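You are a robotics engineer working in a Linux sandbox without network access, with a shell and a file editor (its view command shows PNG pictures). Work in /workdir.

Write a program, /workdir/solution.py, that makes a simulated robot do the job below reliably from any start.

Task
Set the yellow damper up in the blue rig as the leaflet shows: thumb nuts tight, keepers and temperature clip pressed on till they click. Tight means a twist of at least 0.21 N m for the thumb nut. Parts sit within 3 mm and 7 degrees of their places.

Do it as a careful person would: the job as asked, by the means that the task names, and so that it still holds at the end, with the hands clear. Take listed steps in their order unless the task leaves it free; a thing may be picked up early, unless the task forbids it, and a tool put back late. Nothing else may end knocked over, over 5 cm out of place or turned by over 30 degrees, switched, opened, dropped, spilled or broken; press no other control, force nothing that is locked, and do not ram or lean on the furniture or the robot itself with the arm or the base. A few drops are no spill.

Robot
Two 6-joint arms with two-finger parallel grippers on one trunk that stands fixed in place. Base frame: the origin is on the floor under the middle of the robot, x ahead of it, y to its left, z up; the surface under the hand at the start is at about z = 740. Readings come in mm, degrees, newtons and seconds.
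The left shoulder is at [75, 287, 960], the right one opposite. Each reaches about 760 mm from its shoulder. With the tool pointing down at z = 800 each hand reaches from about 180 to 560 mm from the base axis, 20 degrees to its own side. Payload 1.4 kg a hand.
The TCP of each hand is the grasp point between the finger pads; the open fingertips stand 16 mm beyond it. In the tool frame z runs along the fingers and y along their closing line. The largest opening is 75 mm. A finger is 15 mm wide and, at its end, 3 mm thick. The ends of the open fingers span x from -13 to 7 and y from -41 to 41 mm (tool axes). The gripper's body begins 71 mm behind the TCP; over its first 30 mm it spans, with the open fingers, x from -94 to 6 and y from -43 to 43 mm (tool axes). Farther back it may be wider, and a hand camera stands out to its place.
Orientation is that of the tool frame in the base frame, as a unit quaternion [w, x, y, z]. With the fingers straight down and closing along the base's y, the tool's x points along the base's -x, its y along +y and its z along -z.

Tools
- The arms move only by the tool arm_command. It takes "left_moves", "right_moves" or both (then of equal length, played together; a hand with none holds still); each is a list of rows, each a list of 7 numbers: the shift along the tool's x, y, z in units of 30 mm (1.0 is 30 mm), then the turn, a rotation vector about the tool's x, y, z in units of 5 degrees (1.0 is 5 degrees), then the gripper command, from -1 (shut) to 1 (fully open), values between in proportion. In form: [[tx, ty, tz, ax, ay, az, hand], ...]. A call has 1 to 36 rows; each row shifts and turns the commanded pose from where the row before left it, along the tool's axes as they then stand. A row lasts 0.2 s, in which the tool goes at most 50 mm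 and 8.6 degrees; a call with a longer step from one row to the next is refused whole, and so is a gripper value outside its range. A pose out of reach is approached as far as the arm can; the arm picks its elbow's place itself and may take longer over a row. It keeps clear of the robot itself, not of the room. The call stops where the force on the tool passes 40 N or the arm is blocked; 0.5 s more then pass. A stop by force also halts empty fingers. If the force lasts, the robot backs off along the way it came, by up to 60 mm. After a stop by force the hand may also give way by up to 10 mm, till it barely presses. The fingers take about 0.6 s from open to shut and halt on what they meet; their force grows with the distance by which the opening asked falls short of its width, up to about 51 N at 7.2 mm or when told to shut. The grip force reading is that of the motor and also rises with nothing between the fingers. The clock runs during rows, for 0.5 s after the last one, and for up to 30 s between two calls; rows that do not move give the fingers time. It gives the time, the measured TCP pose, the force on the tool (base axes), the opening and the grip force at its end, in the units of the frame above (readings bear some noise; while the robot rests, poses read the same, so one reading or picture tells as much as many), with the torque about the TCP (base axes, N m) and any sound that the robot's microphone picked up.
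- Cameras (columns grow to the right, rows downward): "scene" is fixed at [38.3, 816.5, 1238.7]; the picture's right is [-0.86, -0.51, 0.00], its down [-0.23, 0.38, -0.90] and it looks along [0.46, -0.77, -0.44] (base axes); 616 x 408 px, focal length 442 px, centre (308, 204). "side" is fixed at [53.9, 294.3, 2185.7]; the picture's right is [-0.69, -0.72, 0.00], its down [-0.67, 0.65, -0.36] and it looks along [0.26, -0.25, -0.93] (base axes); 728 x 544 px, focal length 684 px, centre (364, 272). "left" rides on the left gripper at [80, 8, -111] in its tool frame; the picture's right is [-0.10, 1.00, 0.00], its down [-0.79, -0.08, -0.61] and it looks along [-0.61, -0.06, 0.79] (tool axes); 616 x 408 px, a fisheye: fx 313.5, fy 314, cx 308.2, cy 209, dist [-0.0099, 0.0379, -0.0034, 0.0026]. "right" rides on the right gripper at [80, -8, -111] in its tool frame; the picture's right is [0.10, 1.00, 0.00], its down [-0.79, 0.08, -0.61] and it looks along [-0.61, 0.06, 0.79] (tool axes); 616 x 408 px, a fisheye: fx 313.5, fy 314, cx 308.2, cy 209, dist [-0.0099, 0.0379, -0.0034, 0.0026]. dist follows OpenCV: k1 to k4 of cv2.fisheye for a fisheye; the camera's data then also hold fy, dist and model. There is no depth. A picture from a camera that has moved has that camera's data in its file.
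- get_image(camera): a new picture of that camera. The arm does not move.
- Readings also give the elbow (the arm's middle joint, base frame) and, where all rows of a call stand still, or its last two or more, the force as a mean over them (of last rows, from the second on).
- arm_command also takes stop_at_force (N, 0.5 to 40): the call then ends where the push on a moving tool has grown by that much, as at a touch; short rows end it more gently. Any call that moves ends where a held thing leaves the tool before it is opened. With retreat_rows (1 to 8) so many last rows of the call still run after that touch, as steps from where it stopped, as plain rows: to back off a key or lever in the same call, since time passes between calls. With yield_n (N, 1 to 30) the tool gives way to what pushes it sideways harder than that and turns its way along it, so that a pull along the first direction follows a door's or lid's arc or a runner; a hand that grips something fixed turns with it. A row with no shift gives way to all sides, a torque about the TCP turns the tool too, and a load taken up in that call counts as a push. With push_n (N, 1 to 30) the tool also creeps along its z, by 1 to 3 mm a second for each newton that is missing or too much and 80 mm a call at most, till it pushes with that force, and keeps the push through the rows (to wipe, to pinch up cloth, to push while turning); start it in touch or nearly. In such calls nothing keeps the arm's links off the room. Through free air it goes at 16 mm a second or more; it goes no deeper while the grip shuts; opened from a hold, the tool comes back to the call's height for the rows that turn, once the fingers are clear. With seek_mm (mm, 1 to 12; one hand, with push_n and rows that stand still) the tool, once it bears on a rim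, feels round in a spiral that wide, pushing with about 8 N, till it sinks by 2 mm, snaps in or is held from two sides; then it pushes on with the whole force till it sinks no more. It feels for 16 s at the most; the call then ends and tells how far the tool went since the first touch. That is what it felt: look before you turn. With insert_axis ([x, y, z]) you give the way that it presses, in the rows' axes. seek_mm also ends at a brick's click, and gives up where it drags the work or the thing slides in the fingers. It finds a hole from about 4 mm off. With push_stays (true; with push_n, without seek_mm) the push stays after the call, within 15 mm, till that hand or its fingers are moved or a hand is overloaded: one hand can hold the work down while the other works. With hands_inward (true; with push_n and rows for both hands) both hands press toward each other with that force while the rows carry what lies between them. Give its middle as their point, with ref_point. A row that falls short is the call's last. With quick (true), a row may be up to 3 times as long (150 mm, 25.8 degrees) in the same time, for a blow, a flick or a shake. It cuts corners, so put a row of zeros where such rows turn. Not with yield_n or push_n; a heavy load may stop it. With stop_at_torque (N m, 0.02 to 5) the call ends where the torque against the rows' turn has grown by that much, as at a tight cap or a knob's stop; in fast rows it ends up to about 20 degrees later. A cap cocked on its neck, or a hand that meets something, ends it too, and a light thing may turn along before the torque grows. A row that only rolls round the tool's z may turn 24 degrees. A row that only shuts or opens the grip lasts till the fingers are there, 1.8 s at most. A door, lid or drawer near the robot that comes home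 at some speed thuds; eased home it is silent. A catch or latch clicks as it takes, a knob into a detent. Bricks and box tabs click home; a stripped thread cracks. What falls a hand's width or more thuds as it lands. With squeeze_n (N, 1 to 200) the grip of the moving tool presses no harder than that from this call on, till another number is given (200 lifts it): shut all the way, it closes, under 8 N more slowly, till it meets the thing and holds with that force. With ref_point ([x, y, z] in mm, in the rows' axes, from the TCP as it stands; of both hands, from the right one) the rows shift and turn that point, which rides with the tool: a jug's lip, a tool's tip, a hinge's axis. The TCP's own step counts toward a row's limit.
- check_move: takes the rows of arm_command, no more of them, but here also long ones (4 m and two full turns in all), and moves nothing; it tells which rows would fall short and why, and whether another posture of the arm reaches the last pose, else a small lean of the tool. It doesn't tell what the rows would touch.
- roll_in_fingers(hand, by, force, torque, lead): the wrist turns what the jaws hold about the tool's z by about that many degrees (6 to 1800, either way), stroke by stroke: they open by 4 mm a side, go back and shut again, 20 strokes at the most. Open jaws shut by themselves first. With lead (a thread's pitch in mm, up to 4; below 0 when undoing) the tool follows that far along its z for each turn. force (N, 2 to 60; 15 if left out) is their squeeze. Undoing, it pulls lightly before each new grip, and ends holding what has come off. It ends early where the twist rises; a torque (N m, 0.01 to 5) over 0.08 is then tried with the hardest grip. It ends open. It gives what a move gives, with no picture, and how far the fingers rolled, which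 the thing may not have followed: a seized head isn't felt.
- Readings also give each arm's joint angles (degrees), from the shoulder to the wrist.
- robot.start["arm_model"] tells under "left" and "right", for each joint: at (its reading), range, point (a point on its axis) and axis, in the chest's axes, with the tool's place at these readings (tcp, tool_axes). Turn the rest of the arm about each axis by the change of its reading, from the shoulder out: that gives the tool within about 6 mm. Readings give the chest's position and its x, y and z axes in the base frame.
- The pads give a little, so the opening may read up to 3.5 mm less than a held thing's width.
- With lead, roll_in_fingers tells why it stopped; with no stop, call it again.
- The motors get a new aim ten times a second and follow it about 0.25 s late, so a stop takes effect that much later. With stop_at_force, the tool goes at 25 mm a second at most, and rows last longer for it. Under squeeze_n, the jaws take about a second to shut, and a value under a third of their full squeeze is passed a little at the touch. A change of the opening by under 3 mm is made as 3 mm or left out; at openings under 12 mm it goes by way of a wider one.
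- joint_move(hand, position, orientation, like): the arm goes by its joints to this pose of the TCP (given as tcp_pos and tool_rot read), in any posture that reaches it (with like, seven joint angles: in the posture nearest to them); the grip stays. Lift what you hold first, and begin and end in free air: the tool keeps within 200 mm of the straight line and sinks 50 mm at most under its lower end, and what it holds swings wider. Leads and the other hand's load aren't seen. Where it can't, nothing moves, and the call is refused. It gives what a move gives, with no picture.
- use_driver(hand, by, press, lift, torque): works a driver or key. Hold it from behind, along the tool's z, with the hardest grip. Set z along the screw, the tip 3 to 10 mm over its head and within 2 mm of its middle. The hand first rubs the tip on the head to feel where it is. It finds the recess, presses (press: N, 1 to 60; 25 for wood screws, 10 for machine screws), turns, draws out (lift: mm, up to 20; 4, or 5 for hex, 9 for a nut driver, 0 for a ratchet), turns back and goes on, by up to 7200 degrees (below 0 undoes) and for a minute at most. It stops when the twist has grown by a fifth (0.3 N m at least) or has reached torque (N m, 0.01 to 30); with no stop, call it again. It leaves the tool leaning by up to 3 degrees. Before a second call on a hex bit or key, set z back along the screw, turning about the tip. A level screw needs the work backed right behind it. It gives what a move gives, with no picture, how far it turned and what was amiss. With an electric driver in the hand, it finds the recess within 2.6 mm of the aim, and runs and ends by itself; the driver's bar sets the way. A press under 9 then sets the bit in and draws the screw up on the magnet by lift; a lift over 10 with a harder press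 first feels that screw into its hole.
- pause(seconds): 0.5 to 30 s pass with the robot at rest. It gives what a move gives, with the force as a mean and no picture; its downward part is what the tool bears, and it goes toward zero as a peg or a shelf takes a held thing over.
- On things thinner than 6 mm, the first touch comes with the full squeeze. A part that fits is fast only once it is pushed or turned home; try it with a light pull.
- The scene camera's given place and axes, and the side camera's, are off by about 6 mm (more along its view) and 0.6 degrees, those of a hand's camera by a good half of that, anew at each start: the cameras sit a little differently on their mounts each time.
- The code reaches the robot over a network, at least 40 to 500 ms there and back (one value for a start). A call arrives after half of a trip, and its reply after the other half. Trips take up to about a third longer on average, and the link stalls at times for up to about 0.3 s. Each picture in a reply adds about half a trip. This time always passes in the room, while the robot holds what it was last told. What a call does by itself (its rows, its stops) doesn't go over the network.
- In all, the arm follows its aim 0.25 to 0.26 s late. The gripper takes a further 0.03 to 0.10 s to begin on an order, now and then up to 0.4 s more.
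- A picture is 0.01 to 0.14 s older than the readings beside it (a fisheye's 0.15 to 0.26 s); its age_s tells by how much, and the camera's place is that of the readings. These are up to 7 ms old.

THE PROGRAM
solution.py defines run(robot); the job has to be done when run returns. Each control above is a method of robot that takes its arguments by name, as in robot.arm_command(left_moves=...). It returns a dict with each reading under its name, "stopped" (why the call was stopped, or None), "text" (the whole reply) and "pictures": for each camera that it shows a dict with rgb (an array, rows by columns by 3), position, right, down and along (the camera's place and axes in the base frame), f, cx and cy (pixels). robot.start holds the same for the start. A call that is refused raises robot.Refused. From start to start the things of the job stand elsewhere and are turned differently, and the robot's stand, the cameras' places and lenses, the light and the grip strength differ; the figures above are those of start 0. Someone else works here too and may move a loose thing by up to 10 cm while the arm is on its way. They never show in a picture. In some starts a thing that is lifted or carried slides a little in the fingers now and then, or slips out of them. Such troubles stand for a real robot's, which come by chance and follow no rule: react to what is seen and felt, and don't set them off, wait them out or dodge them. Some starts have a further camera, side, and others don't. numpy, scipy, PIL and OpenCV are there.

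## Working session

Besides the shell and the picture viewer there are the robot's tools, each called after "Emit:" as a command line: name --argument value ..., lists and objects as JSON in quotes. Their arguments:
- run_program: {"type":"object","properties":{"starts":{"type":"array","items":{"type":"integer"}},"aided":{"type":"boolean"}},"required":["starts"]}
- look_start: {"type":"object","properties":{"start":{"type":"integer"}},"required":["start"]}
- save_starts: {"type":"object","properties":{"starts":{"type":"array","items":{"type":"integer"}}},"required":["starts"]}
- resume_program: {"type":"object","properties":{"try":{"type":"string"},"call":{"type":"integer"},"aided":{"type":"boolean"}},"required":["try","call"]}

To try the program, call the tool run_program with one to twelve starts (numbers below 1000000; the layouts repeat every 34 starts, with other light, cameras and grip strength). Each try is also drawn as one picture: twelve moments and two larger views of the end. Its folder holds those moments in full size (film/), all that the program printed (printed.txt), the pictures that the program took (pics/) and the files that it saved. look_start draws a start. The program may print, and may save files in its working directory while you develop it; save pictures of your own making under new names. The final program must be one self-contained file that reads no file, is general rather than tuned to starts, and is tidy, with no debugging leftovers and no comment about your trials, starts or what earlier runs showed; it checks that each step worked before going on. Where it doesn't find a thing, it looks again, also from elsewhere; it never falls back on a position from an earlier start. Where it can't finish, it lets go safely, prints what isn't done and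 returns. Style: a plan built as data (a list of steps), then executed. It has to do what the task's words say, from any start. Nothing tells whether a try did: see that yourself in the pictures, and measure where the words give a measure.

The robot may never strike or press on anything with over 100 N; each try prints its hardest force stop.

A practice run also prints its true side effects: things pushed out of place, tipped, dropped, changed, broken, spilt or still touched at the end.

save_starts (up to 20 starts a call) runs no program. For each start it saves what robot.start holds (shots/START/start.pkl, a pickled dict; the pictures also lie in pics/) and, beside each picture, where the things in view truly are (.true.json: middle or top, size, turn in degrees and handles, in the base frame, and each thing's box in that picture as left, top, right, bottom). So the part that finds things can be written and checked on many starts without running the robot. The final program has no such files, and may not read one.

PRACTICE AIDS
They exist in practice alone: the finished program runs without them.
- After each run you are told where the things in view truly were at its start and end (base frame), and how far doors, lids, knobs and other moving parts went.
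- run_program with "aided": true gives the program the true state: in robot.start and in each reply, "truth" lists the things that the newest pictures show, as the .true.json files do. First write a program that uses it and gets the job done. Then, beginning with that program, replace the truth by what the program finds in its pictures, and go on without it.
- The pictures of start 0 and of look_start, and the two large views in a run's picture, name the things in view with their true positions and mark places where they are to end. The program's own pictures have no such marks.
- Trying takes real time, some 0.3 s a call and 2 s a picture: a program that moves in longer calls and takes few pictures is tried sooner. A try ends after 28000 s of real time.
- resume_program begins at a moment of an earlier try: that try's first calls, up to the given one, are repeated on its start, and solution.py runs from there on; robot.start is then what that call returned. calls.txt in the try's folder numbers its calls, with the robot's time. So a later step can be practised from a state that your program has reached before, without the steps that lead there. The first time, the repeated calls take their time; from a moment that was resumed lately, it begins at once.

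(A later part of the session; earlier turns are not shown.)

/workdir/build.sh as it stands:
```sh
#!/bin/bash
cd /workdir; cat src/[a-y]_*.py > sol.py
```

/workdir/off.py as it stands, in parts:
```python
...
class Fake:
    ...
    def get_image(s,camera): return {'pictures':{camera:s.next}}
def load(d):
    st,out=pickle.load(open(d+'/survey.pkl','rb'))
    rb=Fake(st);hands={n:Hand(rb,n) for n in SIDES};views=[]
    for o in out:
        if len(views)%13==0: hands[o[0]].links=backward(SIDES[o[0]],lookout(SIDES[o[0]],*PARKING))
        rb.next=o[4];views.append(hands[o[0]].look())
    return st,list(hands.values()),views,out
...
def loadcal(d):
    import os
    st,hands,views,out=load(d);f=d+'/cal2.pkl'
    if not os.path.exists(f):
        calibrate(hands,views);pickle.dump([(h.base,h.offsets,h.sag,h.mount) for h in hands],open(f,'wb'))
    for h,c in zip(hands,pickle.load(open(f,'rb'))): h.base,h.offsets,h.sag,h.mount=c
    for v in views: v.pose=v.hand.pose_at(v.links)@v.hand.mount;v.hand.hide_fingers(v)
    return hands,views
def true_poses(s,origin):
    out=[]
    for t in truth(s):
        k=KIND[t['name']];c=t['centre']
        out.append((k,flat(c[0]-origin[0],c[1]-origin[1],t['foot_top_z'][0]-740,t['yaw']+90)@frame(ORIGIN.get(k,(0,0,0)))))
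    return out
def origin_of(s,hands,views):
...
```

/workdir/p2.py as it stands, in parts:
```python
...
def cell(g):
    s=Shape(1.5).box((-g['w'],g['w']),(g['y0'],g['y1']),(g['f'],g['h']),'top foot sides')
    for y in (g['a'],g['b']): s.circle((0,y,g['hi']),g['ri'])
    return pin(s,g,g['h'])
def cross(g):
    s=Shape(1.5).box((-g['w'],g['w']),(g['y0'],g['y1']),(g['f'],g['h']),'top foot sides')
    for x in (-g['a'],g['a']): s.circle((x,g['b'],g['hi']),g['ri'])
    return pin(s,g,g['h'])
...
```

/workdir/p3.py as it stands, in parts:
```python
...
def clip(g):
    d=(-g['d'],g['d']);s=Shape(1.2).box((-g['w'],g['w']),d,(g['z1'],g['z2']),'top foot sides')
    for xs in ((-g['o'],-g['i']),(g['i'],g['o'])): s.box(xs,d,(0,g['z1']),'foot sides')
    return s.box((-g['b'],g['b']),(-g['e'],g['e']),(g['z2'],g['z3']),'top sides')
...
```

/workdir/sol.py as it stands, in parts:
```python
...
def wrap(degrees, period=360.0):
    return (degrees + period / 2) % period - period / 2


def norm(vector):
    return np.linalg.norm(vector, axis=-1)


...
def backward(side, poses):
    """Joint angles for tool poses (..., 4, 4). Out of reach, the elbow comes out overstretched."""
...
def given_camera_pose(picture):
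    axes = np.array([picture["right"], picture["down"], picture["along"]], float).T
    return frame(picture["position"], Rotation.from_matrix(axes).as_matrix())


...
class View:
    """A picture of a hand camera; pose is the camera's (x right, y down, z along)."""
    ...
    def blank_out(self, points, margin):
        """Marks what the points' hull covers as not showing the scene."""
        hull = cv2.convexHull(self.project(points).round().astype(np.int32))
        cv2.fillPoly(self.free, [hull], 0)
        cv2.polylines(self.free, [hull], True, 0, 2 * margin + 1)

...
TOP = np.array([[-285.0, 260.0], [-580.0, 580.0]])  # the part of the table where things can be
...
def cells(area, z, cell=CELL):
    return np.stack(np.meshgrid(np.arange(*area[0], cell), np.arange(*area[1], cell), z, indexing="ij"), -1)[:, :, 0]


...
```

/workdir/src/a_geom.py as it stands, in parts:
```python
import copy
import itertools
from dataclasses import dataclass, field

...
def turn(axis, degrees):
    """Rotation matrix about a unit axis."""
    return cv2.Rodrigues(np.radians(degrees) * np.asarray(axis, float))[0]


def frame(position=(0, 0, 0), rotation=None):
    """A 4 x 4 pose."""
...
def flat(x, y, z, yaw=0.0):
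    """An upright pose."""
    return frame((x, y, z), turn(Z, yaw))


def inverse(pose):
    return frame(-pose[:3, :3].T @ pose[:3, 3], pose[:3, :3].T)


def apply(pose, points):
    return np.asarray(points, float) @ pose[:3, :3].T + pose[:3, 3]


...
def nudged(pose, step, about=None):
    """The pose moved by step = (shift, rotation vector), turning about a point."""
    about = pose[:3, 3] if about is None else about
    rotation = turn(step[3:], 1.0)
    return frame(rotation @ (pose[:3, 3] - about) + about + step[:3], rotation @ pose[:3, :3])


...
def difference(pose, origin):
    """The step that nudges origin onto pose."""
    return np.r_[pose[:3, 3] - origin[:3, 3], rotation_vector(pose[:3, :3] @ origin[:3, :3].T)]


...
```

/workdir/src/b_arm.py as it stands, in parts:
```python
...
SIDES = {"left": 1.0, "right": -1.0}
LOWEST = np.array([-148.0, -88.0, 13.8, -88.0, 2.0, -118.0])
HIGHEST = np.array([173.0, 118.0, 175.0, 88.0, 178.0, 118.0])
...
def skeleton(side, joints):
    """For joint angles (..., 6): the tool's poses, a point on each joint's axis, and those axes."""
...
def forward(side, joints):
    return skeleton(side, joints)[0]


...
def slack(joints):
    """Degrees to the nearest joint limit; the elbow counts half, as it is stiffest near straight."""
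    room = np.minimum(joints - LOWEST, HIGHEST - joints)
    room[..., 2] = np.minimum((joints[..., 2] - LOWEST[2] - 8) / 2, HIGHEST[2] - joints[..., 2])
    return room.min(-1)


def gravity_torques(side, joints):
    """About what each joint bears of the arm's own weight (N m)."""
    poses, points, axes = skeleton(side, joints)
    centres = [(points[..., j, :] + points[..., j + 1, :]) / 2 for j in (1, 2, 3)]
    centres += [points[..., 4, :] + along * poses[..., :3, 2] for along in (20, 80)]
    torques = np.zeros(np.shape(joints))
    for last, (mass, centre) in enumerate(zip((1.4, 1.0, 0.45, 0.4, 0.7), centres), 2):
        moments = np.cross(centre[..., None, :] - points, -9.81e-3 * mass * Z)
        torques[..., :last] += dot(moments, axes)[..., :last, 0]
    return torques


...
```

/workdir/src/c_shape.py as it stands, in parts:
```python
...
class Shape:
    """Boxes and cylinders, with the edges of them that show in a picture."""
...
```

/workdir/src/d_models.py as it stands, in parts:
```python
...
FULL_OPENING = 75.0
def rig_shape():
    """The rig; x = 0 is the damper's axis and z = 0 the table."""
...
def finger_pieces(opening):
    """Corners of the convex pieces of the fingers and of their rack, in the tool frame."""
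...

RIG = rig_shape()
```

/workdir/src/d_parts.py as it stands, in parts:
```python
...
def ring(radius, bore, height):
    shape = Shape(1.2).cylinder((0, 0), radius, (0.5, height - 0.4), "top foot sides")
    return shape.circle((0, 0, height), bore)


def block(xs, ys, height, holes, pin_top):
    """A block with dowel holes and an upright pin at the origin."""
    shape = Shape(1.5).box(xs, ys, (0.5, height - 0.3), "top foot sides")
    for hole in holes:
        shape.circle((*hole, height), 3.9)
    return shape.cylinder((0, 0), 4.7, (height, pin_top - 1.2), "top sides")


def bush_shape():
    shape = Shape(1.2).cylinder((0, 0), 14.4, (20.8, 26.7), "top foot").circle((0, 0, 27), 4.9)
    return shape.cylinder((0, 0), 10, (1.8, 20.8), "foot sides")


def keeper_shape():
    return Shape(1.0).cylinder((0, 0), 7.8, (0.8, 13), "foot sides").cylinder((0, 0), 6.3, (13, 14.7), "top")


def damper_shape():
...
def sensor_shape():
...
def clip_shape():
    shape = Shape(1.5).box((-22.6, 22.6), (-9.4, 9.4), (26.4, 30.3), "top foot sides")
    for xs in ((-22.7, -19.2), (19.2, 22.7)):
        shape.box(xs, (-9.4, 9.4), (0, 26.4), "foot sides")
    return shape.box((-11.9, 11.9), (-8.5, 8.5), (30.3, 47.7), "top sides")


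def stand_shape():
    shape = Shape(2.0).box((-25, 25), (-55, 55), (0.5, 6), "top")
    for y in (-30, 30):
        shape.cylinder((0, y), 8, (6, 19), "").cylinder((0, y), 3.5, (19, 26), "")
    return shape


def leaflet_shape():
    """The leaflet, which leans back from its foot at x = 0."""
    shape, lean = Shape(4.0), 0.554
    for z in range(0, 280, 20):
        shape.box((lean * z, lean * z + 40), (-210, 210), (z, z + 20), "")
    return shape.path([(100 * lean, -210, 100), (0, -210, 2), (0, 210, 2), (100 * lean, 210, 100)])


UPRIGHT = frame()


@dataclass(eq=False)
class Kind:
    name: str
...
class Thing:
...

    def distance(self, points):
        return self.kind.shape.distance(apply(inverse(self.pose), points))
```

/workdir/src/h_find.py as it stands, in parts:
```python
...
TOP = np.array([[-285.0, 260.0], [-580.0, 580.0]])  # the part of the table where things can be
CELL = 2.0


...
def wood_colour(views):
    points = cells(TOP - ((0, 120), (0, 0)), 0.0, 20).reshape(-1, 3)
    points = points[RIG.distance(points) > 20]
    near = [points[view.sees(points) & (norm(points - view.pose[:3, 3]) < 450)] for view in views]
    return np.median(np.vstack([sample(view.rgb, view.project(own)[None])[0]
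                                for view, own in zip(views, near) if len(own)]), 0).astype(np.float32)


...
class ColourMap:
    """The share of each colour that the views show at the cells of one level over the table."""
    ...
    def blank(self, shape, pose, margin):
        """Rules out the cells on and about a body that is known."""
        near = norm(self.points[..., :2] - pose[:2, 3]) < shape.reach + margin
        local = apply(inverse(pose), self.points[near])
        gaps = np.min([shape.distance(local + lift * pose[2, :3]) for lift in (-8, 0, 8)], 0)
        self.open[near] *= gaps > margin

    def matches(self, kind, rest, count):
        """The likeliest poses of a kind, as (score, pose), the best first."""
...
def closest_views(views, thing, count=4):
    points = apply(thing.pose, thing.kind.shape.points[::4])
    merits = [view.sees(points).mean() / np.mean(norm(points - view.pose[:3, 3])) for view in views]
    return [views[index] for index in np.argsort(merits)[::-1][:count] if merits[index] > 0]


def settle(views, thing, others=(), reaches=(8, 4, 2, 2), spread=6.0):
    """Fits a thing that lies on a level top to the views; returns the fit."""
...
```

View /workdir/v/a.png

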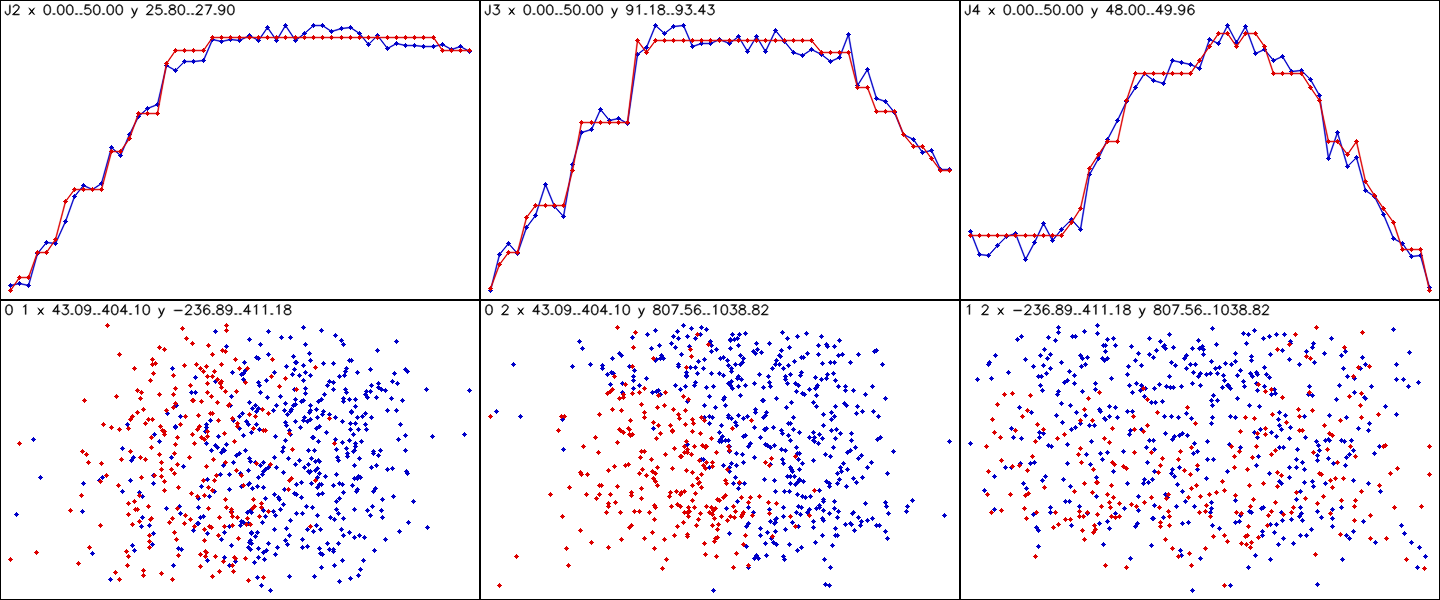

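```bash
cd /workdir && cat > s3.py <<'E'
from off import *
from scipy.optimize import differential_evolution
log,out=pickle.load(open('runs/011_start0/st.pkl','rb'))
ps=np.array([p for p,t in out]);bad=np.array(['body' in t for p,t in out])
def gap(v):
    x0,z0,y0=v[:3];g=[]
    for x,z,r in v[3:].reshape(-1,3):
        w=ps[:,:3,:3]@np.array([x,0,z])+ps[:,:3,3];d=np.c_[w[:,0]-x0,w[:,2]-z0,np.abs(w[:,1])-y0]
        g.append(norm(np.maximum(d,0))+np.minimum(d.max(1),0)-r)
    return np.min(g,0)
def loss(v):
    g=gap(v);return np.sum(np.log1p(np.minimum(np.exp(np.where(bad,g,-g)/3),30)))
r=differential_evolution(loss,[(0,200),(700,1100),(100,600)]+[(-80,80),(-200,20),(0,120)]*3,maxiter=400,seed=0,popsize=12)
g=gap(r.x);print(r.x,r.fun,(bad&(g>0)).sum(),(~bad&(g<0)).sum())
for i in np.where(bad&(g>5))[0]: print(ps[i,:3,3],backward(1,ps[i]),g[i].round(),out[i][1][70:125])
E
OMP_NUM_THREADS=1 python s3.py
```

```text
[ 167.39  869.53  404.62  -30.71  -83.86   62.03  -21.74  -34.24   45.84   74.36 -127.52   16.12] 99.64171753463818 23 16
[166.59 327.81 894.17] [-17.62 -64.71 156.69  58.14  86.34  -6.33] 19.0 's body; short by 129.0 mm and 16.0 degrees; no clear p
[230.74 202.07 914.49] [ 27.62 -40.7  149.43  37.41  85.69  -6.39] 60.0 's body; short by 22.0 mm and 2.0 degrees; no clear pos
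[178.42 232.4  901.25] [ 18.01 -51.13 152.91  53.5   72.19 -33.6 ] 27.0 's body; short by 19.0 mm and 2.0 degrees; no clear pos
[249.73 284.75 845.82] [  3.24 -25.43 156.49  24.57  86.32  -8.07] 38.0 's body; short by 9.0 mm and 1.0 degrees; no clear post
[174.55 295.1  890.59] [-22.01 -78.95 161.39  61.07  66.36 -28.46] 15.0 's body; short by 117.0 mm and 12.0 degrees; no clear p
[153.02 314.03 901.58] [ -4.39 -29.22 144.13  65.4   90.05  -8.78] 21.0 's body; short by 83.0 mm and 7.0 degrees; no clear pos
[ 232.58 -221.77  767.56] [ 67.15  62.19  60.67  36.89  63.63 -50.3 ] 14.0 's body; short by 13.0 mm and 3.0 degrees; no clear pos
[178.6  304.03 913.16] [ 24.97 -60.88 153.01  63.6  119.53  47.55] 39.0 's body; short by 63.0 mm and 13.0 degrees; no clear po
[144.09 255.48 927.6 ] [ 16.08 -42.65 142.24  80.22  68.68 -89.48] 52.0 's body; short by 40.0 mm and 9.0 degrees; no clear pos
[187.9  225.59 922.68] [ 29.88 -31.55 139.47  58.76  94.14  16.96] 52.0 's body; short by 19.0 mm and 1.0 degrees; no clear pos
[198.86  25.43 865.46] [62.6  37.99 85.6  73.36 89.43  1.85] 6.0 's body; short by 7.0 mm and 1.0 degrees; no clear post
[225.37 232.31 905.25] [ 27.82 -48.85 154.55  38.72  99.29  12.72] 48.0 's body; short by 44.0 mm and 5.0 degrees; no clear pos
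[222.56 169.67 913.99] [ 32.19 -45.06 154.06  30.47  78.33 -13.32] 53.0 's body; short by 8.0 mm and 1.0 degrees; no clear post
[154.99 301.81 924.33] [  0.7  -42.95 142.84  77.97 105.67  82.11] 48.0 's body; short by 45.0 mm and 16.0 degrees; no clear po
```

```bash
cd /workdir && sed -i "s/^def gap/k=(backward(1,ps)[:,1]>-20);ps=ps[k];bad=bad[k];out=[o for o,a in zip(out,k) if a]\ndef gap/; s/bad&(g>5)/bad\&(g>3)/" s3.py && OMP_NUM_THREADS=1 python s3.py; sed -i 's/seed=0/seed=1/' s3.py; OMP_NUM_THREADS=1 python s3.py
```

```text
[ 164.53  869.31  538.39  -24.7   -53.46   59.13   -6.18    1.25    7.06   76.2  -129.56   16.83] 56.81955406786123 11 13
[191.5  -25.52 875.15] [ 70.33  22.89 100.28  51.15  85.29 -39.56] 6.0 's body; short by 13.0 mm and 4.0 degrees; no clear pos
[260.26 221.44 802.84] [ 45.1    8.9  146.    28.41 105.7  -77.9 ] 15.0 's body; short by 14.0 mm and 6.0 degrees; no clear pos
[238.38 182.17 758.07] [ 49.85  21.86 140.95  22.09  98.04 -58.43] 4.0 's body; short by 16.0 mm and 5.0 degrees; no clear pos
[ 232.58 -221.77  767.56] [ 67.15  62.19  60.67  36.89  63.63 -50.3 ] 13.0 's body; short by 13.0 mm and 3.0 degrees; no clear pos
[197.76 -11.93 867.57] [ 60.16   2.26 133.92  11.02  70.85 -26.98] 6.0 's body; short by 9.0 mm and 2.0 degrees; no clear post
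[198.86  25.43 865.46] [62.6  37.99 85.6  73.36 89.43  1.85] 8.0 's body; short by 7.0 mm and 1.0 degrees; no clear post
[ 171.47  871.34  378.28   72.68 -127.27   13.31  -22.53  -35.08   41.95  -30.58  -84.08   57.92] 50.760457562466684 9 15
[ 232.58 -221.77  767.56] [ 67.15  62.19  60.67  36.89  63.63 -50.3 ] 14.0 's body; short by 13.0 mm and 3.0 degrees; no clear pos
[197.76 -11.93 867.57] [ 60.16   2.26 133.92  11.02  70.85 -26.98] 4.0 's body; short by 9.0 mm and 2.0 degrees; no clear post
[198.86  25.43 865.46] [62.6  37.99 85.6  73.36 89.43  1.85] 6.0 's body; short by 7.0 mm and 1.0 degrees; no clear post
```

```bash
cd /workdir
python - <<'E'
s=open('src/c_shape.py').read()
s=s.replace('''    def distance(self, points):''','''    def skin(self, spacing):
        """Points all over the solids' surfaces."""
        def steps(low, high):
            return np.linspace(low, high, int(np.ceil((high - low) / spacing)) + 1)

        faces = []
        for box, axis in itertools.product(self.boxes, range(3)):
            lines = [box[:, axis] if other == axis else steps(*box[:, other]) for other in range(3)]
            faces.append(np.stack(np.meshgrid(*lines), -1).reshape(-1, 3))
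        for foot, radius, length, axis in self.cylinders:
            rims = [(radius, along) for along in steps(0, length)]
            rims += itertools.product(steps(0, radius)[:-1], (0, length))
            for size, along in rims:
                angles = steps(0, 2 * np.pi * size) / max(size, 1e-9)
                faces.append(foot + np.insert(size * np.c_[np.cos(angles), np.sin(angles)], axis, along, 1))
        return np.vstack(faces)

    def distance(self, points):''')
open('src/c_shape.py','w').write(s)

s=open('src/b_arm.py').read()
s=s.replace('''def gravity_torques''','''def trunk_gap(poses):
    """How far tool poses in the base frame are from where the arm refuses to go."""
    balls = np.array([(73, 0, -127, 13), (-22, 0, -35, 42), (-30, 0, -84, 58)])
    centres = poses[..., ::2, :3] @ balls[:, :3].T + poses[..., ::2, 3:] - ((172,), (871,))
    return (np.linalg.norm(np.maximum(centres, 0), axis=-2) - balls[:, 3]).min(-1)


def jacobian(side, joints, point):
    """How a point of the tool shifts (mm) and turns (degrees) for a degree of each joint."""
    pose, points, axes = skeleton(side, joints)
    return np.c_[np.radians(np.cross(axes, apply(pose, point) - points)), axes].T


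def gravity_torques''')
s=s.replace("    room[..., 2] = ","    room[..., 1] = np.minimum(room[..., 1], joints[..., 1] + 22)\n    room[..., 2] = ")
s=s.replace('''    """Degrees to the nearest joint limit; the elbow counts half, as it is stiffest near straight."""''','''    """Degrees to the nearest joint limit, or to where the upper arm leans on the chest."""''')
open('src/b_arm.py','w').write(s)
E
cat > src/f_hand.py <<'E'
# ---------------------------------------------------------------- one hand

FRICTION = np.array([0.45, 1.3, 1.05, 0.75, 0.8, 0.65])  # how far each joint trails its command
PLAY = np.array([0.16, 0.07, 0.04, 0.07, 0.08, 0.07])    # how far each link trails its motor
JERK = np.array([0.05, 0.25, 0.45, 0.05, 0.05, 0.05])    # the least that each joint moves by
MOST_ROWS = 36


class Hand:
    """An arm with its gripper and camera. Poses are true ones, as far as they are calibrated;
    joint angles are as the motors read them."""

    def __init__(self, robot, name):
        self.robot, self.name, self.side = robot, name, SIDES[name]
        self.base, self.offsets, self.sag = frame(), np.zeros(6), np.zeros(6)
        self.joints = self.links = self.wood = None
        self.take_readings(robot.start)
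        camera = given_camera_pose(robot.start["pictures"][name])
        self.given_mount = inverse(forward(self.side, self.joints)) @ camera
        self.mount = self.given_mount
        self.aim, self.aim_is_known, self.drag = self.joints, False, np.zeros(6)
        self.opening = FULL_OPENING

    def take_readings(self, reply):
        self.take_joints(np.delete(reply[self.name + "_joint angles"], 2), np.zeros(3), reply[self.name + "_tcp_pos"])
        self.force = np.array(reply[self.name + "_ft_force"], float)
        self.torque = np.array(reply[self.name + "_wrist_torque"], float)
        self.width = reply[self.name + "_grip_width"]
        self.reply = reply

    def take_joints(self, joints, point, place):
        """Takes rough joint angles, refined by where a point of the tool is read to be."""
        miss = place - apply(forward(self.side, joints), point)
        self.joints = joints + np.linalg.pinv(jacobian(self.side, joints, point)[:3]) @ miss
        self.links = np.clip(self.joints if self.links is None else self.links, self.joints - PLAY, self.joints + PLAY)

    def pose_at(self, links):
        return self.base @ forward(self.side, links + self.offsets + self.sag * gravity_torques(self.side, links))

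    def joints_for(self, poses):
        joints = backward(self.side, inverse(self.base) @ poses) - self.offsets
        return joints - self.sag * gravity_torques(self.side, joints)

    @property
    def pose(self):
        return self.pose_at(self.links)

    def look(self):
        picture = self.robot.get_image(camera=self.name)["pictures"][self.name]
        joints = backward(self.side, given_camera_pose(picture) @ inverse(self.given_mount))
        self.take_joints(joints, self.given_mount[:3, 3], picture["position"])
        view = View(picture, self.pose @ self.mount)
        view.hand, view.links = self, self.links
        self.hide_fingers(view)
        return view

    def hide_fingers(self, view):
        view.free[4:-4, 4:-4] = 1
        for piece in finger_pieces(self.width):
            view.blank_out(apply(view.pose @ inverse(self.mount), piece), 2)

    def fix_aim(self):
        """Gives an absolute command, so that the relative rows start from a known one."""
        if not self.aim_is_known:
            pose = forward(self.side, self.joints)
            x, y, z, w = Rotation.from_matrix(pose[:3, :3]).as_quat()
            self.aim, self.drag = self.joints, np.zeros(6)
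            self.take_readings(self.robot.joint_move(
                hand=self.name, position=pose[:3, 3].tolist(), orientation=[w, x, y, z],
                like=np.insert(self.joints, 2, 0).tolist()))
            self.aim_is_known = True

    def command(self, aims, hold=0, **options):
        """Plays commanded joint angles, one set a row. Returns why it stopped early, or None."""
        poses, rows = forward(self.side, np.vstack([self.aim, *aims] + [aims[-1]] * hold)), []
        for start, end in zip(poses, poses[1:]):
            step = difference(inverse(start) @ end, frame())
            count = int(max(norm(step[:3]) / 48, norm(step[3:]) / 8.3)) + 1
            for done in range(count):
                shift = turn(step[3:], -done / count) @ step[:3]
                rows.append(np.r_[shift / count / 30, step[3:] / count / 5, 2 * self.opening / FULL_OPENING - 1].tolist())
        for first in range(0, len(rows), MOST_ROWS):
            moves = {self.name + "_moves": rows[first:first + MOST_ROWS]}
            self.take_readings(self.robot.arm_command(**moves, **options))
            if self.reply["stopped"]:
                self.aim, self.aim_is_known, self.drag = self.joints, False, np.zeros(6)
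                return self.reply["stopped"]
        self.aim = aims[-1]
        return None

    def follow(self, path, hold=0, **options):
        """Moves through joint angles, one set a row, leading each joint by its friction and load."""
        load = np.clip(self.aim - self.joints - self.drag * FRICTION, -2 * FRICTION, 2 * FRICTION)
        aims = []
        for previous, joints in zip([self.joints, *path], path):
            self.drag = np.clip(self.drag + 6 * (joints - previous) / FRICTION, -1, 1)
            aims.append(np.clip(joints + load + self.drag * FRICTION, LOWEST + 1, HIGHEST - 1))
        return self.command(aims, hold, **options)

    def swing(self, joints, hold=0):
        """Goes to joint angles, all joints in step."""
        return self.follow(paced(self.side, [self.joints, joints]), hold)

    def slide(self, pose, stride=4.0, hold=0, **options):
        """Goes straight to a pose, stride mm a row."""
        start = self.pose
        step = difference(pose, start)
        count = int(max(norm(step[:3]), 2 * norm(step[3:])) / stride) + 1
        path = self.joints_for(np.array([nudged(start, step * done / count) for done in range(count + 1)]))
        return self.follow(path[1:] + self.joints - path[0], hold, **options)

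    def set_grip(self, opening, hold=0, **options):
        self.opening = opening
        return self.command([self.aim], hold, **options)

    def home_in(self, pose, point, tolerance=(0.4, 0.4, 1.0), tries=6):
        """Brings a point of the tool to where it is at pose, the last bit by the joints that move finely."""
        weights = 1 / np.r_[tolerance, 1.5, 1.5, 0.8]
        for _ in range(tries):
            miss = weights * difference(pose @ frame(point), self.pose @ frame(point))
            if np.abs(miss).max() < 1:
                return True
            slopes = weights[:, None] * jacobian(self.side, self.joints, point)
            choices = []
            for moving in np.array([(1, *pair, 1, 1, 1) for pair in itertools.product((0, 1), repeat=2)]):
                step = np.linalg.solve((slopes * moving).T @ (slopes * moving) + np.eye(6), (slopes * moving).T @ miss)
                choices.append((norm(miss - slopes @ step) ** 2 + norm(slopes * JERK * moving).sum() ** 2 / 8, step))
            step = min(choices, key=lambda choice: choice[0])[1]
            step = np.where(np.abs(step) > 0.03, step, 0)
            slack_taken = np.sign(step) * PLAY - (self.joints - self.links) * (step != 0)
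            self.follow([self.joints + step + slack_taken], 1)
        return False


def paced(side, corners, stride=28.0, twist=5.0):
    """Joint angles along a line of corners, evenly spaced for the tool, slower at both ends."""
    path = np.vstack([np.linspace(start, end, 4, endpoint=False) for start, end in zip(corners, corners[1:])] + [corners[-1]])
    poses = forward(side, path)
    steps = np.array([difference(*pair) for pair in zip(poses[1:], poses)])
    rows = np.r_[0, np.cumsum(np.maximum(norm(steps[:, :3]) / stride, norm(steps[:, 3:]) / twist) + 1e-9)]
    pace = np.r_[0.3, 0.7, np.ones(max(int(np.ceil(rows[-1])) - 1, 0)), 0.7, 0.3]
    return np.stack([np.interp(np.cumsum(pace) / pace.sum() * rows[-1], rows, joint) for joint in path.T], -1)


E
python - <<'E'
s=open('/workdir/src/d_parts.py').read()
a=s.index('UPRIGHT = ');b=s.index('@dataclass(eq=False)\nclass Thing')
s=s[:a]+'''def holds(points, axes, width, cost=0.0):
    """Ways to pinch a part: where the fingers' ends meet it, and along which axis. Later points cost more."""
    return [(np.array(point, float), axis, width, cost + 0.25 * rank) for rank, point in enumerate(points) for axis in axes]


def up(x, y, heights):
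    return [(x, y, z) for z in heights]


ACROSS, LENGTHWISE = (X, -X), (Y, -Y)
ALL_ROUND = [turn(Z, yaw) @ X for yaw in range(0, 360, 15)]
UPRIGHT = frame()
ROUND = 24


@dataclass(eq=False)
class Kind:
    name: str
    shape: Shape
    colours: tuple             # its colours, as the pictures are sorted into them
    level: float               # the height at which its outline is sought
    symmetry: int = 1          # how many times it repeats in a turn about its z
    holds: list = field(default_factory=list)
    rests: tuple = (UPRIGHT,)  # the poses in which it can lie on the table


LEAFLET = Kind("leaflet", leaflet_shape(), ("grey", "teal", "blue"), 2)
STAND = Kind("washer stand", stand_shape(), ("grey",), 2, 2)
LOAD_CELL = Kind("load cell", block((-18, 18), (-16, 82), 22, [(0, 42), (0, 68)], 71), ("grey", "purple"), 8, 1,
                 holds([(0, y, 14) for y in (32, 42, 22)], ACROSS, 36) + holds(up(0, 0, (36, 46)), ALL_ROUND, 9.6, 2))
CROSSHEAD = Kind("crosshead", block((-28, 28), (-41.6, 17.2), 21, [(-17, -27.6), (17, -27.6)], 71), ("red",), 8, 1,
                 holds([(0, y, 14) for y in (-12, -4)], ACROSS, 56) + holds([(0, -12.2, 14)], LENGTHWISE, 59)
                 + holds(up(0, 0, (36, 46)), ALL_ROUND, 9.6, 1))
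SPACER = Kind("spacer", ring(14.2, 4.9, 12), ("teal",), 8, ROUND, holds(up(0, 0, (9.5, 11, 12.5, 14)), [X], 29))
DAMPER = Kind("damper", damper_shape(), ("yellow", "green", "grey"), 18, 1,
              [hold for roll in range(-24, 25, 8) for hold in holds(
                  [(0, y, 18) - deep * turn(Y, roll) @ Z for y in (25, 35, 45, 55) for deep in (3, -1)],
                  [turn(Y, roll) @ axis for axis in ACROSS], 36, abs(roll) / 8)])
BUSH = Kind("bush", bush_shape(), ("red",), 18, ROUND, holds(up(0, 0, (24, 26, 28, 30)), [X], 29))
WASHER = Kind("washer", ring(15.8, 5.5, 3), ("grey",), 2, ROUND, holds(up(0, 0, (3, 4.5, 6)), [X], 32))
NUT = Kind("thumb nut", ring(14.6, 5.3, 16), ("yellow",), 8, ROUND, holds(up(0, 0, (10, 11.5, 13, 14.5)), [X], 30))
SENSOR = Kind("sensor", sensor_shape(), ("purple", "grey"), 8, 1,
              holds([(0, y, z) for y in (20, 5, 35, 50) for z in (10, 13)], ACROSS, 16)
              + holds([(0, -34, z) for z in (10, 12.5)], ACROSS, 5, 8))
KEEPER = Kind("keeper", keeper_shape(), ("grey",), 8, ROUND, holds(up(0, 0, (9.5, 11, 12.5, 14)), [X], 16))
CLIP = Kind("temperature clip", clip_shape(), ("green",), 8, 2,
            holds([(0, y, z) for z in (41, 44) for y in (0, 3)], ACROSS, 24) + holds(up(0, 0, (38, 41)), [Y], 18),
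            (frame((0, 25, 9.7), turn(X, 90)), UPRIGHT))
SADDLE = Kind("saddle", block((-46, 46), (-13, 13), 11.5, [(-34, 0), (34, 0)], 45), ("grey",), 8, 2,
              holds(up(0, 0, (9.5, 11, 12.5)), [Y], 26) + holds(up(0, 0, (25, 30)), ALL_ROUND[:12], 9.6, 1))
WEIGHT = Kind("weight", ring(24.8, 5.4, 14), ("grey",), 8, ROUND, holds(up(0, 0, (9.5, 11, 12.5, 14)), [X], 50))


'''+s[b:]
open('/workdir/src/d_parts.py','w').write(s)
s=open('/workdir/src/a_geom.py').read()
s=s.replace("import itertools\n","import functools\nimport itertools\n")
open('/workdir/src/a_geom.py','w').write(s)
s=open('/workdir/src/d_models.py').read()
s=s.replace('''RIG = rig_shape()''','''def finger_skin():
    """Points on the inner and outer faces of the finger on the +y side, as if the grip were shut."""
    inner, outer = [], []
    for z in (17, 12, 7, 1, -5, -11, -18, -25, -32, -40, -48, -56, -64):
        back, front, thickness = (np.interp(-z, (-17, 13.5, 62), ends) for ends in ((-8, -28, -60), (6, 8, 10), (3.3, 7, 27)))
        for x in np.linspace(back, front, int((front - back) / (5 if z > -15 else 8)) + 2):
            inner += [(x, 0, z)] * (z > -20)
            outer.append((x, thickness, z))
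    return np.array(inner), np.array(outer)


RIG = rig_shape()
INNER_FACE, OUTER_FACE = finger_skin()
HOUSING = Shape().box((-94, 10), (-45, 45), (-110, -71), "").box((-60, 10), (-62, 62), (-100, -60), "")
HOUSING = HOUSING.box((66, 102), (-28, 28), (-135, -100), "").skin(20)''')
open('/workdir/src/d_models.py','w').write(s)
E
cat > src/i_plan.py <<'E'
# ---------------------------------------------------------------- planning grasps and routes

FINGER_END = np.array([-1.0, 0.0, 9.5])  # the middle of the fingers' ends
GAP = 5.0                                # between an open finger and its part
FIELD = np.array([[-420, 420], [-760, 760]])
REGRASP_COST = 12.0


@functools.cache
def skin_of(shape, spacing):
    return shape.skin(spacing).astype(np.float32)


class Terrain:
    """How high things stand over each square millimetre of the table."""

    def __init__(self, bodies):
        self.heights = np.zeros(np.ptp(FIELD, axis=1), np.float32)
        for shape, pose in bodies:
            points = apply(pose, skin_of(shape, 0.9 if shape is not LEAFLET.shape else 2.5))
            np.maximum.at(self.heights, self.index(points), points[:, 2])
        self.grown = {}

    def index(self, points):
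        return tuple(np.clip(points[..., axis] - low + 0.5, 0, high - low - 1).astype(np.int32)
                     for axis, (low, high) in enumerate(FIELD))

    def within(self, radius):
        """The greatest height within a radius of each cell."""
        if radius not in self.grown:
            span = np.arange(-int(radius), int(radius) + 1)
            disc = np.hypot(span, span[:, None]) <= radius if radius < 15 else np.ones((len(span),) * 2)
            self.grown[radius] = cv2.dilate(self.heights, disc.astype(np.uint8))
        return self.grown[radius]

    def headroom(self, points, radius):
        """How far sets of points (..., n, 3) are above everything within a radius."""
        return (points[..., 2] - self.within(radius)[self.index(points)]).min(-1)

    def free_spots(self, room, count):
        """Places spread over the near part of the table that have that much room about them."""
        spots = cells([(-240, 60), (-440, 441)], 0.0, 20).reshape(-1, 3)
        rooms = cv2.distanceTransform((self.heights < 1).astype(np.uint8), cv2.DIST_L2, 5)[self.index(spots)]
        merits, chosen = np.where(rooms > room, np.minimum(rooms, room + 30) - np.abs(spots[:, 1]) / 8, -np.inf), []
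        while len(chosen) < count and np.isfinite(merits.max()):
            chosen.append(spots[merits.argmax()])
            merits[norm(spots - chosen[-1]) < 75] = -np.inf
        return chosen


def finger_points(widths, gap=GAP):
    """Points (..., n, 3) that bound the fingers between shut on these widths and open."""
    half = np.asarray(widths)[..., None, None] / 2 * Y
    finger = np.concatenate([INNER_FACE + half, OUTER_FACE + half + gap * Y], -2)
    return np.concatenate([finger, finger * (1, -1, 1)], -2)


def carried(poses, points):
    return points @ np.swapaxes(poses[..., :3, :3], -1, -2) + poses[..., None, :3, 3]


@dataclass
class Grasps:
    poses: np.ndarray  # of the tool in the part's frame: (symmetric copies, grasps, 4, 4)
    widths: np.ndarray
    costs: np.ndarray


@functools.cache
def grasps_of(kind):
    poses, widths, costs = [], [], []
    for (point, axis, width, cost), swing in itertools.product(kind.holds, np.arange(0, 360, 7.5)):
        along = turn(axis, swing) @ np.cross(axis, np.cross(axis, Z))
        along /= norm(along)
        pose = frame(point, np.c_[np.cross(axis, along), axis, along]) @ frame(-FINGER_END)
        if min(rest[2, :3] @ along for rest in kind.rests) < -0.6:
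            hand = np.vstack([finger_points(width + 2 * GAP, 0), HOUSING])
            if kind.shape.distance(apply(pose, hand)).min() > 3:
                poses.append(pose), widths.append(width), costs.append(cost)
    copies = np.array([flat(0, 0, 0, yaw) for yaw in np.arange(0, 360, 360 / kind.symmetry)])
    return Grasps(copies[:, None] @ np.array(poses), np.array(widths), np.array(costs))


def grasp_costs(hand, grasps, pose, terrain):
    """What each grasp costs on a part at a pose: infinite where the hand can't get there."""
    tools = pose @ grasps.poses
    costs = np.full(tools.shape[:2], np.inf)
    chosen = np.nonzero((tools[..., 2, 2] < -0.62) & (np.abs(tools[..., 2, 1]) < 0.45))
    tools = tools[chosen]
    joints = hand.joints_for(tools)
    room = np.minimum(slack(joints), slack(hand.joints_for(tools + (frame(60 * Z) - frame()))) + 2)
    room = np.minimum(room, trunk_gap(forward(hand.side, joints)) / 2 - 1)
    keep = room > 3
    keep[keep] = terrain.headroom(carried(tools[keep], HOUSING), 14) > 4
    tools, joints, room, chosen = tools[keep], joints[keep], room[keep], tuple(index[keep] for index in chosen)
    fingers = carried(tools.astype(np.float32), finger_points(grasps.widths[chosen[1]]).astype(np.float32))
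    pitch = np.degrees(np.arcsin(tools[:, 2, 0]))
    cost = 40 / (room - 1) + ((pitch + 12) / 25) ** 2 + (joints[:, 5] / 100) ** 2
    for radius, penalty in ((1.5, np.inf), (3, 4), (5, 1.5), (8, 0.5)):
        cost += np.where(terrain.headroom(fingers, radius) > 1.2, 0, penalty)
    costs[chosen] = cost
    return costs


@dataclass
class Transfer:
    hand: Hand
    grasp: np.ndarray   # the tool's pose in the part's frame
    width: float
    target: np.ndarray  # the part's pose when it is let go
    final: bool
    cost: float


def plan_transfer(hands, thing, goal, terrain, shunned=()):
    """The first move of the cheapest way to bring a thing to its goal, by way of the table if need be.
    shunned: (hand, tool pose) of grasps that have failed."""
    kind, grasps = thing.kind, grasps_of(thing.kind)

    def costs_at(pose):
        return np.array([grasp_costs(hand, grasps, pose, terrain) for hand in hands])

    start, targets = costs_at(thing.pose), [goal]
    for hand, tool in shunned:
        alike = np.einsum("sgij,ij->sg", (thing.pose @ grasps.poses)[..., :3, :3], tool[:3, :3]) > 2.9
        start[hands.index(hand)] += 6 * alike
    ends = [costs_at(goal)]
    onward = np.zeros(1)
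    if (start.min(1) + ends[0].min(1) + grasps.costs).min() > REGRASP_COST + 6:
        skin = skin_of(kind.shape, 4.0)
        for spot in [thing.pose[:3, 3] * (1, 1, 0)] + terrain.free_spots(min(kind.shape.reach, 25) + 10, 8):
            for rest in kind.rests:
                period = 360 / kind.symmetry if rest is UPRIGHT else 360
                for yaw in np.arange(0, period, 15):
                    pose = flat(*spot, yaw) @ rest
                    points = apply(pose, skin)
                    if terrain.within(8)[terrain.index(points)].max() < 1 and points[:, 0].min() > TOP[0, 0] + 15:
                        targets.append(pose), ends.append(costs_at(pose))
        best = np.array([end.min(1) for end in ends])
        onward = np.r_[0, np.full(len(targets) - 1, np.inf)]
        for _ in range(3):
            by_grasp = (best + onward[:, None, None]).min(0) + grasps.costs
            onward[1:] = REGRASP_COST + (best[1:] + by_grasp).min((1, 2))
    totals = np.array([end.min(1) for end in ends]) + onward[:, None, None] + start.min(1) + grasps.costs
    target, hand, grasp = np.unravel_index(totals.argmin(), totals.shape)
    if not np.isfinite(totals.min()):
        return None
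    first, last = (grasps.poses[costs[hand, :, grasp].argmin(), grasp] for costs in (start, ends[target]))
    return Transfer(hands[hand], first, grasps.widths[grasp], targets[target] @ last @ inverse(first), target == 0, totals.min())


def route(hand, end, points, terrain):
    """Joint angles that take the hand from where it is to a pose, lifting points (tool frame) over everything."""
    goal = hand.joints_for(end)
    blend = np.linspace(0, 1, 25)
    poses = hand.pose_at(hand.joints + blend[:, None] * (goal - hand.joints))
    lifts = np.maximum(18 - terrain.headroom(carried(poses, points), 22), 0)
    poses[:, 2, 3] += np.max(lifts - 400 * np.abs(blend - blend[:, None]), 1)
    path = hand.joints_for(poses)
    return paced(hand.side, [hand.joints, *np.clip(path, LOWEST + (3, 3, 10, 3, 3, 3), HIGHEST - 3), goal])


E
./build.sh; python -c "import sol"
```

```text
(no output)
```

```bash
cd /workdir && python - <<'E'
s=open('src/i_plan.py').read()
a=s.index('def route(')
s=s[:a]+'''def route(hand, end, points, terrain):
    """Joint angles that take the hand from where it is to a pose, lifting points (tool frame) over everything."""
    blend = np.r_[np.zeros(4), np.linspace(0, 1, 25), np.ones(4)]
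    start, goal = hand.joints_for(hand.pose), hand.joints_for(end)
    poses = hand.pose_at(start + blend[:, None] * (goal - start))
    lifts = np.maximum(18 - terrain.headroom(carried(poses, points), 22), 0)
    ramps = np.clip(np.minimum(np.arange(len(blend)), np.arange(len(blend))[::-1]) / 4, 0, 1)
    poses[:, 2, 3] += ramps * np.max(lifts - 400 * np.abs(blend - blend[:, None]), 1)
    path = np.clip(hand.joints_for(poses), LOWEST + (3, 3, 10, 3, 3, 3), HIGHEST - 3)
    return paced(hand.side, [hand.joints, *path[1:-1], goal])


'''
open('src/i_plan.py','w').write(s)
s=open('src/h_find.py').read()
s+='''def find_things(views, wanted, known, area=TOP):
    """Finds things of the wanted kinds (one entry for each thing) that lie on the table beside the known ones."""
    maps = {level: ColourMap(views, area, level) for level in {kind.level for kind in wanted}}
    found, missing = [], list(wanted)

    def rule_out(shape, pose):
        for colour_map in maps.values():
            colour_map.blank(BEHIND_LEAFLET if shape is LEAFLET.shape else shape, pose, 0 if shape is RIG else 3)

    others = [(RIG, frame())] + [thing.body for thing in known]
    for body in others:
        rule_out(*body)
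    for least_support in (0.45, 0.38, 0.3):
        for kind in list(dict.fromkeys(missing)):
            candidates = []
            for rest in kind.rests:
                for score, pose in maps[kind.level].matches(kind, rest, missing.count(kind) + 4):
                    thing = Thing(kind, pose)
                    support = settle(closest_views(views, thing), thing, others).support
                    if support > least_support and score > 0.35:
                        candidates.append((support * np.sqrt(score), thing))
            for _, thing in sorted(candidates, key=lambda candidate: -candidate[0]):
                if kind in missing and not any(thing.overlaps(other) for other in found):
                    found.append(thing), missing.remove(kind), others.append(thing.body)
                    rule_out(*thing.body)
    return found


'''
s=s.replace("CELL = 2.0\n","BEHIND_LEAFLET = Shape().box((0, 300), (-225, 225), (0, 30))\nCELL = 2.0\n")
open('src/h_find.py','w').write(s)
s=open('src/d_parts.py').read()
s=s.rstrip()+'''

    def overlaps(self, other):
        return other.distance(apply(self.pose, self.kind.shape.points)).min() < -2 or self.apart(other.pose) < 12

    def apart(self, pose):
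        """How far its middle is from where it would be at that pose."""
        middle = self.kind.shape.points.mean(0)
        return norm(apply(self.pose, middle) - apply(pose, middle))


'''
open('src/d_parts.py','w').write(s)
E
./build.sh; cat > d3.py <<'E'
from off import *
WANT=[LEAFLET,DAMPER,STAND,SENSOR,SADDLE,LOAD_CELL,CROSSHEAD,WEIGHT,WEIGHT,CLIP,NUT,NUT,SPACER,SPACER,BUSH,BUSH,KEEPER,KEEPER]
NAME={'thumb nut':'nut'}
out={}
for d in sorted(glob.glob('runs/008*')):
    s=int(d.split('start')[1]);hands,views=loadcal(d);T=true_poses(s,origin_of(s,0,0))
    for h in hands: h.wood=wood_colour([v for v in views if v.hand is h])
    t=time.time();things=find_things(views,WANT,[]);print('start',s,len(things),time.time()-t,end=' ')
    for th in things:
        kind=th.kind;tr=[difference(th.pose,p) for k,p in T if k==NAME.get(kind.name,kind.name)]
        if tr and kind is not KEEPER:
            e=min(tr,key=lambda e:norm(e[:2]))
            if norm(e[:2])>2 or abs(wrap(e[5],360/kind.symmetry))>8: print(kind.name,e,end=' ')
    print();out[s]=[(x.kind.name,x.pose) for x in things]
pickle.dump(out,open('v/found.pkl','wb'))
E
OMP_NUM_THREADS=1 python d3.py
```

```text
start 0 18 8.870701313018799 load cell [ 0.01  2.03 -0.   -0.   -0.    0.53] thumb nut [  1.82   0.84  -0.     0.     0.   144.  ] thumb nut [   2.09   -0.84   -0.      0.     -0.   -143.  ] 
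start 12 18 10.085471868515015 load cell [-1.56  1.38 -0.   -0.    0.   -0.46] 
start 19 18 8.925788402557373 
start 22 18 8.824918746948242 
start 27 18 9.832381963729858 
start 3 18 8.86589002609253 
```

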